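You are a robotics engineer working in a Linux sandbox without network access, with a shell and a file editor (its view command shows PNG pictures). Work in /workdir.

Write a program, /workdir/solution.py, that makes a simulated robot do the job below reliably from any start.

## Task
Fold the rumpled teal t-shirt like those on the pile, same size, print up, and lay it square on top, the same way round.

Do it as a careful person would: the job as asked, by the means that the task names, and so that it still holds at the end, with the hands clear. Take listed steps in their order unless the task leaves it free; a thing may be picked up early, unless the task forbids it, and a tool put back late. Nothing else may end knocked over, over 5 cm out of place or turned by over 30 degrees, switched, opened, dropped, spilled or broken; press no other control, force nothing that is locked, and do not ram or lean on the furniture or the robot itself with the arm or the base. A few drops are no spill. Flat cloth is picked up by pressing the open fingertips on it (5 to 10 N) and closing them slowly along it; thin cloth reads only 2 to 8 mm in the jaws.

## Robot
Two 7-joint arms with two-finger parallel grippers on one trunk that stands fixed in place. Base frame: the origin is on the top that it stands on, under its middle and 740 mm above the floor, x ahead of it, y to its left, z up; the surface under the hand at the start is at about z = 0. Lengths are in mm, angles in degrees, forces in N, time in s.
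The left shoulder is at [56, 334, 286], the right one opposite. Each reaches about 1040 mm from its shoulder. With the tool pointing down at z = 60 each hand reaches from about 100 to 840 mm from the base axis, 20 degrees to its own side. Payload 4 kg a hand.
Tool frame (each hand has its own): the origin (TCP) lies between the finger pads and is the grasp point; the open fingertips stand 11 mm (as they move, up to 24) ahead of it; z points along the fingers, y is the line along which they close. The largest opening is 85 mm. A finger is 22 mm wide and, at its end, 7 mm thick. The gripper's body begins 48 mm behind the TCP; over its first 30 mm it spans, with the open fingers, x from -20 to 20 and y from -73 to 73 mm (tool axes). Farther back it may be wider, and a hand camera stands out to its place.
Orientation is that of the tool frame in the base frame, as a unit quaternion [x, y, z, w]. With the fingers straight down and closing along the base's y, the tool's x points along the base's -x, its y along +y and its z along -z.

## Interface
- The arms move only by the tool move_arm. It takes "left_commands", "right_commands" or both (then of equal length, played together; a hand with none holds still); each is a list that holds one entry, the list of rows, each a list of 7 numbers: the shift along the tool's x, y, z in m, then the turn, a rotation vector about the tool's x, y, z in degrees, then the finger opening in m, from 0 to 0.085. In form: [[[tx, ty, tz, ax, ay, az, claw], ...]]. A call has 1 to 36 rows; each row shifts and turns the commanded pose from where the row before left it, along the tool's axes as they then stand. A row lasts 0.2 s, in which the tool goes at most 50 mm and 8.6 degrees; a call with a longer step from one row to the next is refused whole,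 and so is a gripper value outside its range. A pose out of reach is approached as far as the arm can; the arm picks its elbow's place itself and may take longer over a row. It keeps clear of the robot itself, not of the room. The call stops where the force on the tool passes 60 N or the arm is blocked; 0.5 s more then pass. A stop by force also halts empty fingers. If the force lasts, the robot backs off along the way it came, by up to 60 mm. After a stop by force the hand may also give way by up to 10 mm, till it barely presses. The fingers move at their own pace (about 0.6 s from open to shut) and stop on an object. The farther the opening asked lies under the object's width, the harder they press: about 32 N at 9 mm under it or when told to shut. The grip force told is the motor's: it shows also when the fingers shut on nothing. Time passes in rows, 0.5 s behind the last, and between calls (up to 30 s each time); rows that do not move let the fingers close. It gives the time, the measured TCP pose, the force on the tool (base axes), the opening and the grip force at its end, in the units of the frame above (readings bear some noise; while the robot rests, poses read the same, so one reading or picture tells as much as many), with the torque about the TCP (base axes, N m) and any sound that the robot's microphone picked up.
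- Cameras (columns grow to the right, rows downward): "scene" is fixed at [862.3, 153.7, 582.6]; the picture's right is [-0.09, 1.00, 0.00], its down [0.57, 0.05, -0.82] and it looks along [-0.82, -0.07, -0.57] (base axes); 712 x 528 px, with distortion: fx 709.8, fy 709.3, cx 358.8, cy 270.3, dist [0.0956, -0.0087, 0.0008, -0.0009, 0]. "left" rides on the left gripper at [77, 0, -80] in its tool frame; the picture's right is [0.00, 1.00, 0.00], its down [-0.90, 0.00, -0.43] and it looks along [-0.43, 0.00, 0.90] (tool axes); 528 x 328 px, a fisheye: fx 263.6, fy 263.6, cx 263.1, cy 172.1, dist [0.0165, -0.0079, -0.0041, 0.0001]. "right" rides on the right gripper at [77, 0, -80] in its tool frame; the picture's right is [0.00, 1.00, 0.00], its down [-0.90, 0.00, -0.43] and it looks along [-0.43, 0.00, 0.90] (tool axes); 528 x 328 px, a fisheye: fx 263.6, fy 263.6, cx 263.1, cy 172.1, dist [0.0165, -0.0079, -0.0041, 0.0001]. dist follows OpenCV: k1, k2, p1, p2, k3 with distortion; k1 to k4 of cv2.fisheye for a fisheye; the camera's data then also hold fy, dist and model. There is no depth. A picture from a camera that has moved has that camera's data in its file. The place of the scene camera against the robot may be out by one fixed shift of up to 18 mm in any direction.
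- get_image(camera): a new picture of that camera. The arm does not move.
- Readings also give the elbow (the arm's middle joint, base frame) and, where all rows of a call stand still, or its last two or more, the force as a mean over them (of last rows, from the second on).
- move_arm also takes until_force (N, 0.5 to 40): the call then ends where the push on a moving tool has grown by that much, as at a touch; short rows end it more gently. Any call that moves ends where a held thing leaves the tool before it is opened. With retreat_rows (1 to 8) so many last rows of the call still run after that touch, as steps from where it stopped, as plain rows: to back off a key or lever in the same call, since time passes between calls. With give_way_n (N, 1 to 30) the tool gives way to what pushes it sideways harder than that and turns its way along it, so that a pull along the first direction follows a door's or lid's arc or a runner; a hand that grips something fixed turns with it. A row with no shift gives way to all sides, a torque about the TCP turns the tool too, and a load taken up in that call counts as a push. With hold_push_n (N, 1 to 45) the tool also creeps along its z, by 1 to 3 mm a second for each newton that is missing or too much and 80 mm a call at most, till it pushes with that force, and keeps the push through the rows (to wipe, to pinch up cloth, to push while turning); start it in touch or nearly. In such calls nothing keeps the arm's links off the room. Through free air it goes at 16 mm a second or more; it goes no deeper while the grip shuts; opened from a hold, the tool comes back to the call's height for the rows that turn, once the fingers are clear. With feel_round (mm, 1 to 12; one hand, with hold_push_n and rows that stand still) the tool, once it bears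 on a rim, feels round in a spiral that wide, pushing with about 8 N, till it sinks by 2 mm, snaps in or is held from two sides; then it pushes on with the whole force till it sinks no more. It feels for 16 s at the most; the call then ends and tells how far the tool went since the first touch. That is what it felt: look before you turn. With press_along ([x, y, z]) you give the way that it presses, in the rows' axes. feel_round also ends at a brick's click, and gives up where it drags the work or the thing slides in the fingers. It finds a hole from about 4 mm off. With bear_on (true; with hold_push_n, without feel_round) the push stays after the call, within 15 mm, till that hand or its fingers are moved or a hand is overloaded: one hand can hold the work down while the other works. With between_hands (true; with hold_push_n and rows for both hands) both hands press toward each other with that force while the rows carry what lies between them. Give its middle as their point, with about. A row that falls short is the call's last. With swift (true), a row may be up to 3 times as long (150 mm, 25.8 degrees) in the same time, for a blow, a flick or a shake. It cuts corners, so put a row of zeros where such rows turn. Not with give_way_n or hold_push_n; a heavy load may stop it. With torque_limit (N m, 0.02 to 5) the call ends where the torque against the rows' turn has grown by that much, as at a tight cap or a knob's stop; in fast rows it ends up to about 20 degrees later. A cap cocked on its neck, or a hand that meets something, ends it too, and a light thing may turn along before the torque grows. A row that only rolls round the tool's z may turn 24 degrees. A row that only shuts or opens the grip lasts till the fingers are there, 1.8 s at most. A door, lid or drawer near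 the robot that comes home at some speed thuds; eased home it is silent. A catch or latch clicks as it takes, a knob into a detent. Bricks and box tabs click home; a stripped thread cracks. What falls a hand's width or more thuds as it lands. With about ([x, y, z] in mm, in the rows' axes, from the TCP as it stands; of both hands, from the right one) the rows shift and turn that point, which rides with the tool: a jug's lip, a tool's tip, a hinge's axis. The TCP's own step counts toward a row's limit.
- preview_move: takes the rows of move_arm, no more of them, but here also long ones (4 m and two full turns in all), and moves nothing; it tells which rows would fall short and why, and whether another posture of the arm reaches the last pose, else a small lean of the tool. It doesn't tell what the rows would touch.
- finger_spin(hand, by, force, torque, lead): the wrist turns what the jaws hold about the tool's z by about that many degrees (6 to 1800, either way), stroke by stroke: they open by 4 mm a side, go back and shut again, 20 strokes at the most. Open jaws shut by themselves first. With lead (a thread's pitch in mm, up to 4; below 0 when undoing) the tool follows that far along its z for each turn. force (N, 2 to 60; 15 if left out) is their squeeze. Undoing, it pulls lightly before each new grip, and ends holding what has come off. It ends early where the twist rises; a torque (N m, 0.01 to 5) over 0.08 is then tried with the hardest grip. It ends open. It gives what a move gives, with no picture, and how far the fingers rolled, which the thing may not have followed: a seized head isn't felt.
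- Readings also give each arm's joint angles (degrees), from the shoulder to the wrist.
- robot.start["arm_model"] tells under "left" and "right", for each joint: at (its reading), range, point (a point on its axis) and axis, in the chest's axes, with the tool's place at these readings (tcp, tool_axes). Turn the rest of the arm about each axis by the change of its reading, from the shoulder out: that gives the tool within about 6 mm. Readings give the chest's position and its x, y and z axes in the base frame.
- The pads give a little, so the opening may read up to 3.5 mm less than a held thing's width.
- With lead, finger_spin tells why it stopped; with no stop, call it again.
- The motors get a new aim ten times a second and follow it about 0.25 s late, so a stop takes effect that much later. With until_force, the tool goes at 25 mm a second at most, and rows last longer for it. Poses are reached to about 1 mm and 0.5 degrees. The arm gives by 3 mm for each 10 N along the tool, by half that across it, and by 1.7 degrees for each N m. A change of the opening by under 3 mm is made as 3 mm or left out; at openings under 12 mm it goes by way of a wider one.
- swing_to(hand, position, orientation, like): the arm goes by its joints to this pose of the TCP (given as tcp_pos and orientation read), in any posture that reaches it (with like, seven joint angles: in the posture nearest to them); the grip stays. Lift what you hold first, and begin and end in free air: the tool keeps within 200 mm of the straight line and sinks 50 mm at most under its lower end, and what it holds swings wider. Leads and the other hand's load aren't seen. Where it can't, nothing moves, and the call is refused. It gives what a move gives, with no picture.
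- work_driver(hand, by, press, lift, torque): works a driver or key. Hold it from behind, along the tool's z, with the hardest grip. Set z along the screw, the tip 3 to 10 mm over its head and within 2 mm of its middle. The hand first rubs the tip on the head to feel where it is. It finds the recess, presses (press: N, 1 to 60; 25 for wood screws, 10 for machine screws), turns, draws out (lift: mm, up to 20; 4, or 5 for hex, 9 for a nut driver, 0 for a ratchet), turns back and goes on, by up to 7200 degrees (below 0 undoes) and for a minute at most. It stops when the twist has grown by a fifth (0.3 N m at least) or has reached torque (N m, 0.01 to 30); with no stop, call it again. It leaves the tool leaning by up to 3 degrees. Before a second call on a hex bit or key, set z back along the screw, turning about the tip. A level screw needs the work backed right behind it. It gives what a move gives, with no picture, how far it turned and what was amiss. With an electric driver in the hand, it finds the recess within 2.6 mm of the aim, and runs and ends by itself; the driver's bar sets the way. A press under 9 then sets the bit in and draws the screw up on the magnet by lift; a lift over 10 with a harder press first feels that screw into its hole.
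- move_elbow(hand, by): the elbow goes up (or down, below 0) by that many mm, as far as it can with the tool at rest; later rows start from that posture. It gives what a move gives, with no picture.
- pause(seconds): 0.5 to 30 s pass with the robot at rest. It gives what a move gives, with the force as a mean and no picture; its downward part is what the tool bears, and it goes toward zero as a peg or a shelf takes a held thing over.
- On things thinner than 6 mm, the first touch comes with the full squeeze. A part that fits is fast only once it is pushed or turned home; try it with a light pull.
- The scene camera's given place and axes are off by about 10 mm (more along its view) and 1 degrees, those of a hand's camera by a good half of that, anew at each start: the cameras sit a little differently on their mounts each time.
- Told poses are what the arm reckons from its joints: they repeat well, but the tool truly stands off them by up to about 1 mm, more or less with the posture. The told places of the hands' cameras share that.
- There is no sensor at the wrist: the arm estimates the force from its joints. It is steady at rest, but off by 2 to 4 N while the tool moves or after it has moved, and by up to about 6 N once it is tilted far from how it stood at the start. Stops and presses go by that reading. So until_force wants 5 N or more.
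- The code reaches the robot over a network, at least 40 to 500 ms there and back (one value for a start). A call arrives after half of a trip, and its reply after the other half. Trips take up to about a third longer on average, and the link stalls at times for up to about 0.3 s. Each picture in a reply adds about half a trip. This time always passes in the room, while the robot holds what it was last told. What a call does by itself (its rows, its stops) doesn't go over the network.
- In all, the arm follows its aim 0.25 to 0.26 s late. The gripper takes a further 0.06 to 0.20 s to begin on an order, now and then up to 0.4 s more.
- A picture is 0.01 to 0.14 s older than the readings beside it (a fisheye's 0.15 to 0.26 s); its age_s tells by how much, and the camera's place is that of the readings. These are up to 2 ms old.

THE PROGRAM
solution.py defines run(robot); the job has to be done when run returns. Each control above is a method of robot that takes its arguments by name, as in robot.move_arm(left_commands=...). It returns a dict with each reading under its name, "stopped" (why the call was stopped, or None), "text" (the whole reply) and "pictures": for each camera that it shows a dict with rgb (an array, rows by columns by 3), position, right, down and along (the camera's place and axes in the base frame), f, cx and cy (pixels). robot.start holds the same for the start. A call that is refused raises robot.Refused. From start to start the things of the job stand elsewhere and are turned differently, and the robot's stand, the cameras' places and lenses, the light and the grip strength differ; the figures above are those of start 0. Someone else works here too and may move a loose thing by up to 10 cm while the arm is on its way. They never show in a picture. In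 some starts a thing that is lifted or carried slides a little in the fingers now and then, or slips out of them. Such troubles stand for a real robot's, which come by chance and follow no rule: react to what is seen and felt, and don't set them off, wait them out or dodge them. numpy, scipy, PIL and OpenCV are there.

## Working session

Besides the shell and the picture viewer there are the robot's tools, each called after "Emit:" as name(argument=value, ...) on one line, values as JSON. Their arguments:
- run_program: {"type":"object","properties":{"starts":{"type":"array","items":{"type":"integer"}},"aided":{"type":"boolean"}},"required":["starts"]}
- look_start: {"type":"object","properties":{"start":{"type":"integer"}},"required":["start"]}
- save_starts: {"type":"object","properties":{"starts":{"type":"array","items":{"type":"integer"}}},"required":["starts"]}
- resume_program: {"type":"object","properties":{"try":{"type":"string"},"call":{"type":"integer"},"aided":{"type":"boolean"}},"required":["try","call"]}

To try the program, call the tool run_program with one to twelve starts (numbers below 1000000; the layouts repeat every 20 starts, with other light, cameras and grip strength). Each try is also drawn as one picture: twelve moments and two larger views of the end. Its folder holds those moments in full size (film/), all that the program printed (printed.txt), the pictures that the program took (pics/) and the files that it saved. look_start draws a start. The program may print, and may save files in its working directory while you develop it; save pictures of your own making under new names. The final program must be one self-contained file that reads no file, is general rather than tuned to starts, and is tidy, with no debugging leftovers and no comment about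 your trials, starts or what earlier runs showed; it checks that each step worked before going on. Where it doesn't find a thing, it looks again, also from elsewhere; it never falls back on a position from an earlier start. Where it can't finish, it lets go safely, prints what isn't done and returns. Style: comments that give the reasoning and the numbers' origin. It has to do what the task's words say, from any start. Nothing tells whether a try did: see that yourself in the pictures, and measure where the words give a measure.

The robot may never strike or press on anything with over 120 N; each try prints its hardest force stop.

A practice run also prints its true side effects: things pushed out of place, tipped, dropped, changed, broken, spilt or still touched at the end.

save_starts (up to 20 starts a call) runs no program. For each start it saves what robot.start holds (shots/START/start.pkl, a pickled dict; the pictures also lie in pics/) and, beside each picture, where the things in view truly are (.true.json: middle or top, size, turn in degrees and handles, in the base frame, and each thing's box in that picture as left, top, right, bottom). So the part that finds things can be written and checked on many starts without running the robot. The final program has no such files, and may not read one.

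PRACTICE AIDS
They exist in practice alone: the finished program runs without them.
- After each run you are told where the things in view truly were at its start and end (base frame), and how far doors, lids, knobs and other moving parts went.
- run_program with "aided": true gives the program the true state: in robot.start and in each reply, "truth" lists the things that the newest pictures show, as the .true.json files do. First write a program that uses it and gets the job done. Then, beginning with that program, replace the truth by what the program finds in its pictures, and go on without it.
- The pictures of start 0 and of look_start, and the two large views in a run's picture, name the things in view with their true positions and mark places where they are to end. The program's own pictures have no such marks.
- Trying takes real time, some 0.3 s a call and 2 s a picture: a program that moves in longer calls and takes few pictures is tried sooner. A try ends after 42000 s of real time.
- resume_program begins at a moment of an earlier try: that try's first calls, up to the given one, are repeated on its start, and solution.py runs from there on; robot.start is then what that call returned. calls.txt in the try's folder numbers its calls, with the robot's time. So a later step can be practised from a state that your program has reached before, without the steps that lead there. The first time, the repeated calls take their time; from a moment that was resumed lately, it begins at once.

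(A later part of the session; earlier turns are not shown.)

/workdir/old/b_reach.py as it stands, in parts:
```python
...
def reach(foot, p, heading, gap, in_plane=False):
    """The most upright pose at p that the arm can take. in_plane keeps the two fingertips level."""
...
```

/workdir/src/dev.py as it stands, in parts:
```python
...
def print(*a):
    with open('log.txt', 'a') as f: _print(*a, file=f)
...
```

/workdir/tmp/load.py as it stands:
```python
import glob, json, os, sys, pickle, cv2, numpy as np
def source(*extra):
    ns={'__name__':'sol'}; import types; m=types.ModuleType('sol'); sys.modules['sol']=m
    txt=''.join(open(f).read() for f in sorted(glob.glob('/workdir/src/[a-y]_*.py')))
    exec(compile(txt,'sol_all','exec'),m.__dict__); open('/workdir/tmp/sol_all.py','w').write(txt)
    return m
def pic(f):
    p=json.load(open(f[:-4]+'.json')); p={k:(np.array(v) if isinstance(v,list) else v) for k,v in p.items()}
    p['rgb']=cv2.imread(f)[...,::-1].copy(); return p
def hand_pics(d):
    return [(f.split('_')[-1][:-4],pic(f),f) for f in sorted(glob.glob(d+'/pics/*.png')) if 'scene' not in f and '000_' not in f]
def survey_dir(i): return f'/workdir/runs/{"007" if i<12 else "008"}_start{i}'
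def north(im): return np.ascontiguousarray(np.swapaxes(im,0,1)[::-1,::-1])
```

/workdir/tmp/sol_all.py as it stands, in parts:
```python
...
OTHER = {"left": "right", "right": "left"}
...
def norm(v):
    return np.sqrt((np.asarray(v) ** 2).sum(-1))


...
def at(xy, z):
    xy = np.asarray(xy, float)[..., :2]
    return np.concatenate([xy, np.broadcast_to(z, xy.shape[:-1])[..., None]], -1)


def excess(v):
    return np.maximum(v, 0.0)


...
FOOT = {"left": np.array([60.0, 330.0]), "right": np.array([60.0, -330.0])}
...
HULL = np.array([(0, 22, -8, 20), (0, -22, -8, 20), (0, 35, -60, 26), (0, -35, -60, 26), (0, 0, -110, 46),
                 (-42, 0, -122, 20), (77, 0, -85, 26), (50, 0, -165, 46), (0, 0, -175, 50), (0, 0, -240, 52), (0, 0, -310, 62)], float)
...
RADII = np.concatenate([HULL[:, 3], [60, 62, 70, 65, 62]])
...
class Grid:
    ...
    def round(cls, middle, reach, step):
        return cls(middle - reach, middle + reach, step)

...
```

View /workdir/tmp/a.png

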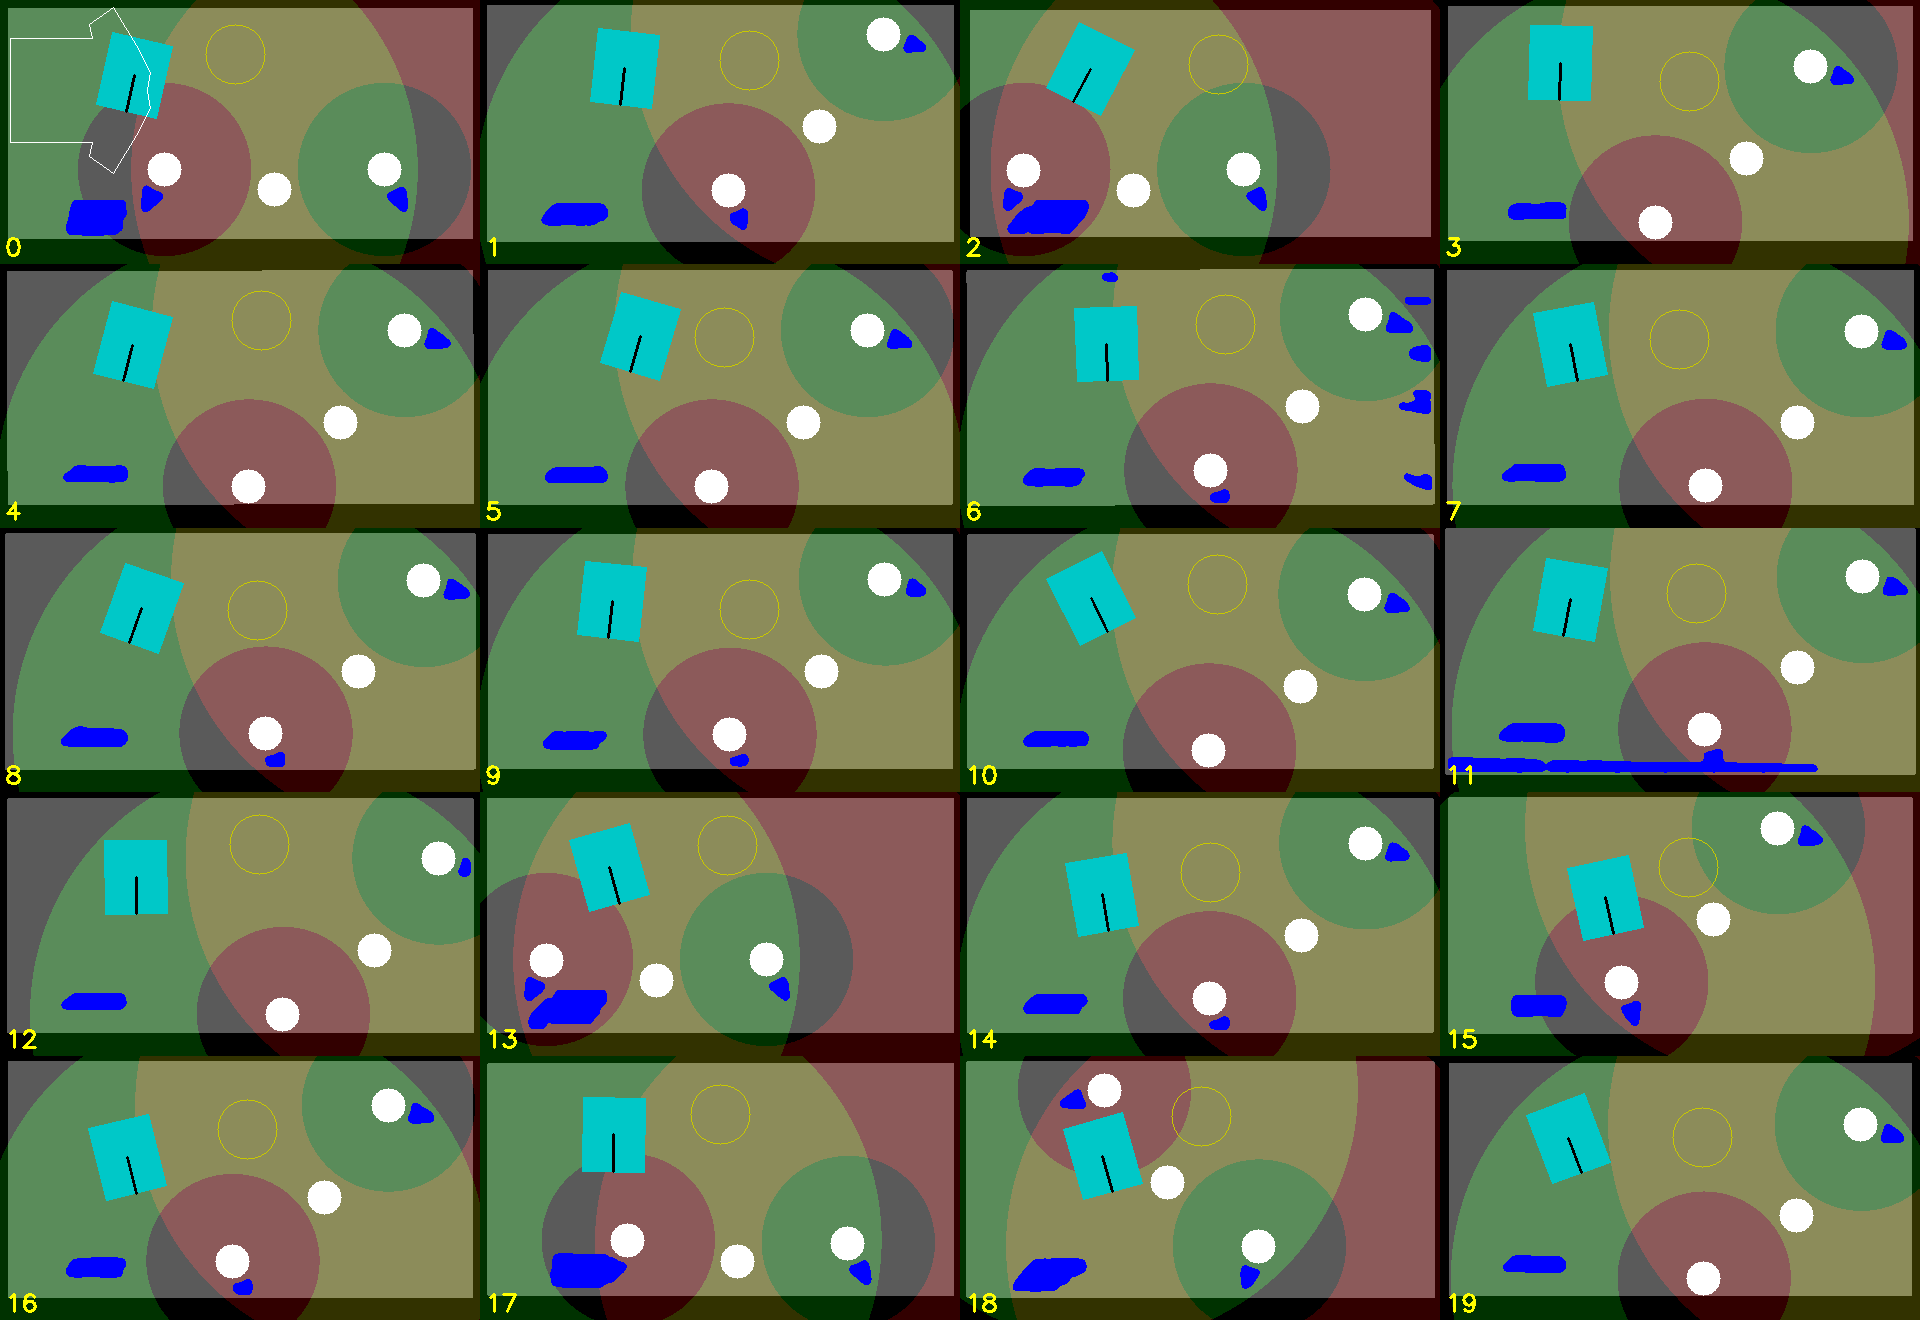

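```bash
cd /workdir; export OMP_NUM_THREADS=1; python3 - <<'E'
import glob,cv2,numpy as np
ims=[]
for s,ks in ((1,(7,8,9,10)),(9,(16,17,18,19)),(9,(8,9,10,21))):
    row=[]
    for k in ks:
        im=cv2.imread(f'/workdir/runs/015_start{s}/o{k:02d}.png')[130:440,90:440]
        im=cv2.resize(im,None,fx=1.35,fy=1.35,interpolation=cv2.INTER_CUBIC); im=cv2.convertScaleAbs(im,alpha=1.7,beta=-110 if s==1 else -170); cv2.putText(im,f'{s}:{k}',(3,18),0,0.6,(0,255,255),2); row.append(im)
    ims.append(np.hstack(row))
cv2.imwrite('/workdir/tmp/a.png',np.vstack(ims))
E
grep -A6 'HANDLE smooth' runs/015_start1/log.txt | sed -E 's/ q\[[^]]*\]//g; s/ real=[0-9]+//' | cut -c1-150 | grep -v swing
```

```text
HANDLE smooth call 165 0.3 0.1 {'right': ([231.0, -61.0], [203.0, -84.0, 10.0]), 'left': ([100.0, 121.0], [72.0, 98.0, 10.0])}
  #166 move_arm t=615.3 | l [92,107,71] F[0,0,1] w32.4/0 | r [218,-70,70] F[1,1,0] w32.4/0
  #167 move_arm t=617.9 | l [102,117,27] F[-3,-1,4] w2.4/36 | r [230,-61,27] F[-2,-2,10] w2.4/28
  #168 move_arm t=619.8 | l [74,96,36] F[1,1,0] w2.1/36 | r [204,-84,35] F[1,2,0] w2.4/27
  #169 move_arm t=621.9 | l [53,78,36] F[0,0,1] w31.5/0 | r [173,-108,34] F[2,0,-1] w32.1/0 left hand out of reach, approached as far as the arm can: 
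  #170 move_arm t=624.0 | l [53,79,186] F[0,-1,-2] w39.6/0 | r [173,-108,185] F[2,0,-1] w39.9/0
--
HANDLE smooth call 183 3.0 0.6 {'right': ([482.0, 152.0], [509.0, 175.0, 10.0]), 'left': ([338.0, 324.0], [366.0, 347.0, 10.0])}
  #184 move_arm t=669.6 | l [352,333,70] F[0,1,0] w32.4/0 | r [501,146,72] F[1,1,1] w32.1/0
  #185 move_arm t=672.2 | l [340,322,27] F[1,2,4] w2.4/32 | r [486,140,29] F[4,1,4] w3.3/10
  #186 move_arm t=675.0 | l [366,347,35] F[-1,1,0] w2.4/32 | r [510,174,40] F[-2,-3,9] w2.7/9
  #187 move_arm t=678.5 | l [366,347,194] F[0,2,0] w32.1/0 | r [510,174,188] F[0,0,1] w32.1/0
```

View /workdir/tmp/a.png

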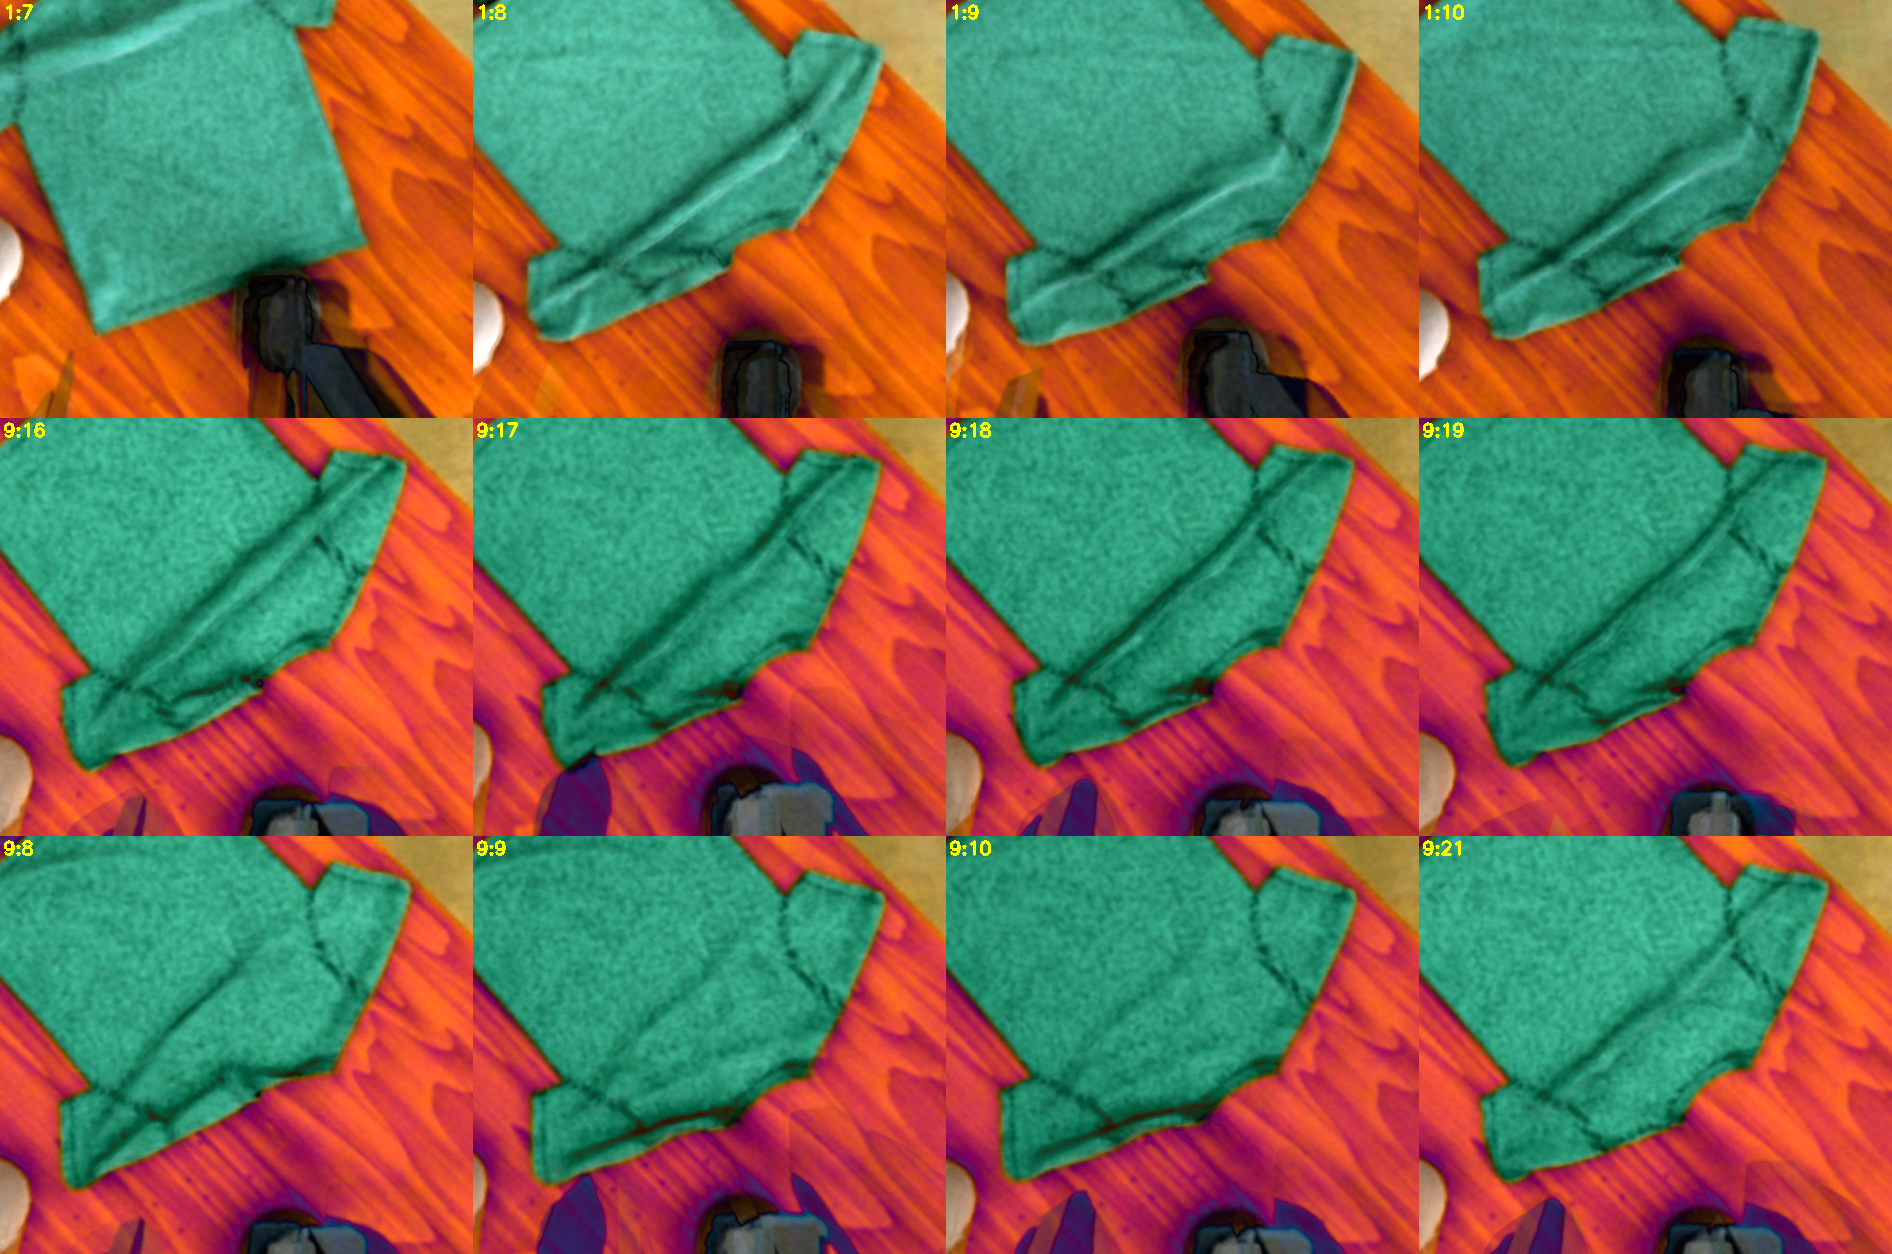

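```bash
cd /workdir; export OMP_NUM_THREADS=1; cat > tmp/t17.py <<'E'
import sys; sys.path.insert(0,'/workdir/tmp')
from load import *; import re
from scipy.spatial.transform import Rotation as R
S=source(); np.set_printoptions(precision=0,suppress=True,legacy='1.25')
st=pickle.load(open('/workdir/shots/0/start.pkl','rb')); AM=st['arm_model']; CH=np.array([0,0,286.])
if len(sys.argv)>1: print(AM['left'])
def fk(h,q):
    m=AM[h]; J=m['joints'] if 'joints' in m else m
    Rm=np.eye(3); t=np.zeros(3); pts=[]
    for j,a in zip(J,q):
        p=np.array(j['point'],float); ax=np.array(j['axis'],float)
        pts.append(Rm@p+t+CH)
        r=R.from_rotvec(ax*(a-j['at']),degrees=True).as_matrix(); t=t+Rm@(p-r@p); Rm=Rm@r
    return Rm@np.array(m['tcp'],float)+t+CH, Rm@np.array(m['tool_axes'],float).T, np.array(pts)
def balls(h,q):
    p,ax,pts=fk(h,q); wrist=p-S.HAND*ax[:,2]; elbow=pts[3]; sh=S.at(S.FOOT[h],286.)
    return np.vstack([p+S.HULL[:,:3]@ax.T,[wrist+(elbow-wrist)*s for s in (1/3,2/3,1)],[sh+(elbow-sh)*s for s in (2/3,1/3)]]),p
seen=set()
for f in sorted(glob.glob('/workdir/runs/01[2-9]*/log.txt')):
    q={}
    for l in open(f):
        for k,p,qq in re.findall(r'\| (\w) (\[.*?\]) F\S+ w\S+ q(\[.*?\])',l): q[k]=eval(qq); 
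        m=re.search(r'(left|right) hand out of reach.*would meet (the other arm|the robot.s body|\w+ \w+)',l)
        if m and len(q)==2 and 'move_arm' in l:
            h=m[1]; o=S.OTHER[h]; b,p=balls(h,q[h[0]]); c,_=balls(o,q[o[0]])
            key=(f,tuple((p/30).round()))
            if key in seen: continue
            seen.add(key)
            d=S.norm(b[:,None]-c)-S.RADII[:,None]-S.RADII; i,j=np.unravel_index(d.argmin(),d.shape); out=f'arm {d.min():.0f} ({i},{j})'
            for n,(pl,r,ht) in zip(('L','R','m0','m'),S.POSTS):
                if pl is S.FOOT[h]: bb=b[:11]
                else: bb=b
                g=np.hypot(S.norm(bb[:,:2]-pl),S.excess(bb[:,2]-ht+r))-r-S.RADII[:len(bb)]
                if g.min()<60: out+=f' {n} {g.min():.0f}({g.argmin()})'
            print(f[14:25],l.split()[0],h[0],p,m[2][4:],out)
E
python3 tmp/t17.py 2>&1 | tail -40 | cut -c1-200
```

```text
Traceback (most recent call last):
  File "/workdir/tmp/t17.py", line 25, in <module>
    h=m[1]; o=S.OTHER[h]; b,p=balls(h,q[h[0]]); c,_=balls(o,q[o[0]])
                              ~~~~~^^^^^^^^^^^
  File "/workdir/tmp/t17.py", line 16, in balls
    p,ax,pts=fk(h,q); wrist=p-S.HAND*ax[:,2]; elbow=pts[3]; sh=S.at(S.FOOT[h],286.)
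             ~~^^^^^
  File "/workdir/tmp/t17.py", line 11, in fk
    p=np.array(j['point'],float); ax=np.array(j['axis'],float)
               ~^^^^^^^^^
TypeError: string indices must be integers, not 'str'
```

```bash
cd /workdir; python3 -c "
import pickle; st=pickle.load(open('/workdir/shots/0/start.pkl','rb')); print(str(st['arm_model']['left'])[:1200])"
```

```text
{'at': [-44.66, 29.48, -76.32, 90.86, 28.95, 82.4, 146.34], 'range': [[-175.0, 175.0], [-126.0, 126.0], [-175.0, 175.0], [2.0, 145.0], [-175.0, 175.0], [-117.0, 117.0], [-175.0, 175.0]], 'point': [[60.0, 330.0, -128.3], [56.2, 333.8, 0.0], [125.4, 411.1, 183.2], [196.2, 479.0, 369.4], [365.2, 359.2, 345.4], [452.4, 300.6, 331.7], [452.9, 300.5, 164.3]], 'axis': [[0.0, 0.0, -1.0], [-0.7029, 0.7113, 0.0], [0.35, 0.3459, 0.8706], [0.4355, 0.7627, -0.4781], [0.824, -0.5516, -0.1294], [0.5565, 0.8309, 0.0021], [0.0035, 0.0001, -1.0]], 'slides': [False, False, False, False, False, False, False], 'tcp': [453.4, 300.5, 22.2], 'tool_axes': [[-1.0, 0.0026, -0.0035], [0.0026, 1.0, 0.0001], [0.0035, 0.0001, -1.0]]}
```

```bash
cd /workdir; export OMP_NUM_THREADS=1; sed -i "s/m=AM\[h\]; J=.*/m=AM[h]; J=[dict(point=p,axis=a,at=t) for p,a,t in zip(m['point'],m['axis'],m['at'])]/" tmp/t17.py; python3 tmp/t17.py 2>&1 | tail -40 | cut -c1-200
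```

```text
014_start8/ #107 r [ 53. 211.  35.] robot's body arm 35 (10,15) L -1(6) m 42(13)
015_start0/ #126 l [  26. -195.   35.] robot's body arm 82 (10,15) R -6(6) m 15(13)
015_start0/ #127 l [  31. -189.   72.] other arm arm 62 (10,15) R -0(6) m 17(12)
015_start0/ #175 l [  60. -186.  182.] other arm arm 2 (9,15) R 23(7) m 19(13)
015_start1/ #113 r [ 79. -31.  32.] robot's body arm 53 (7,10) m0 -12(3) m 6(3)
015_start1/ #151 r [ 70. 237.  38.] robot's body arm 22 (10,15) L 1(3) m 48(13)
015_start1/ #152 r [ 64. 230. 176.] other arm arm 15 (9,15) L 8(3) m 40(12)
015_start1/ #169 l [52. 72. 36.] robot's body arm 39 (7,5) m0 -20(2) m -3(2)
015_start1/ #203 r [ 57. 203. 201.] other arm arm 34 (9,15) L 22(3) m 13(12)
015_start1/ #214 r [ 59. 201. 191.] other arm arm 25 (9,15) L 24(2) m 16(12)
015_start13 #110 l [  25. -199.   38.] robot's body arm 92 (10,15) R -8(6)
015_start13 #111 l [  30. -195.   87.] other arm arm 63 (10,15) R -3(6)
015_start13 #305 l [  29. -208.   51.] other arm arm 46 (10,15) R 3(6) m 58(13)
015_start13 #348 l [  53. -216.   35.] robot's body arm 70 (10,15) R 5(2)
015_start13 #363 l [  54. -200.  148.] other arm arm 5 (10,15) R 17(2) m 13(13)
015_start14 #125 l [ 92. 226.  35.] robot's body arm 31 (10,10) L 22(1)
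015_start6/ #157 r [ 90. 211.  85.] robot's body arm -11 (10,15) L 13(3) m 20(13)
015_start6/ #173 r [ 81. 208. 157.] other arm arm 74 (9,15) L 13(3) m 21(13)
015_start6/ #188 r [ 87. 207. 127.] other arm arm -10 (10,15) L 15(3) m 18(13)
015_start8/ #125 r [ 45. 200. 214.] other arm arm 70 (8,15) L 22(2) m 51(12)
015_start8/ #128 r [ 65. 217. 204.] other arm arm 22 (7,15) L 15(3) m 9(12)
015_start8/ #147 r [ 58. 209. 194.] other arm arm 37 (9,15) L 22(2) m 11(12)
015_start8/ #201 r [ 82. 217. 196.] other arm arm 61 (8,15) L 16(3) m 47(12)
015_start8/ #369 r [ 91. 233.  39.] robot's body arm 10 (10,15) L 5(3) m 26(13)
015_start8/ #370 r [ 79. 228. 110.] other arm arm -3 (10,15) L 4(7) m 22(13)
015_start8/ #387 r [79. 54. 37.] robot's body arm 14 (12,12) m0 -13(2) m -3(11)
015_start8/ #423 r [ 82. 205. 137.] other arm arm 97 (7,15) L 16(3) m 19(13)
015_start9/ #211 r [ 69. 208. 209.] other arm arm 16 (7,15) L 23(3) m -0(12)
015_start9/ #238 r [ 78. 208. 200.] other arm arm 70 (7,15) L 22(3) m 7(12)
015_start9/ #243 r [118. 216. 195.] other arm arm 60 (9,15) L 25(2) m 58(13)
015_start9/ #386 r [ 92. 209. 173.] other arm arm 46 (9,15) L 17(3) m 19(12)
015_start9/ #457 r [101. 208. 120.] robot's body arm -3 (10,15) L 17(3) m 13(13)
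```

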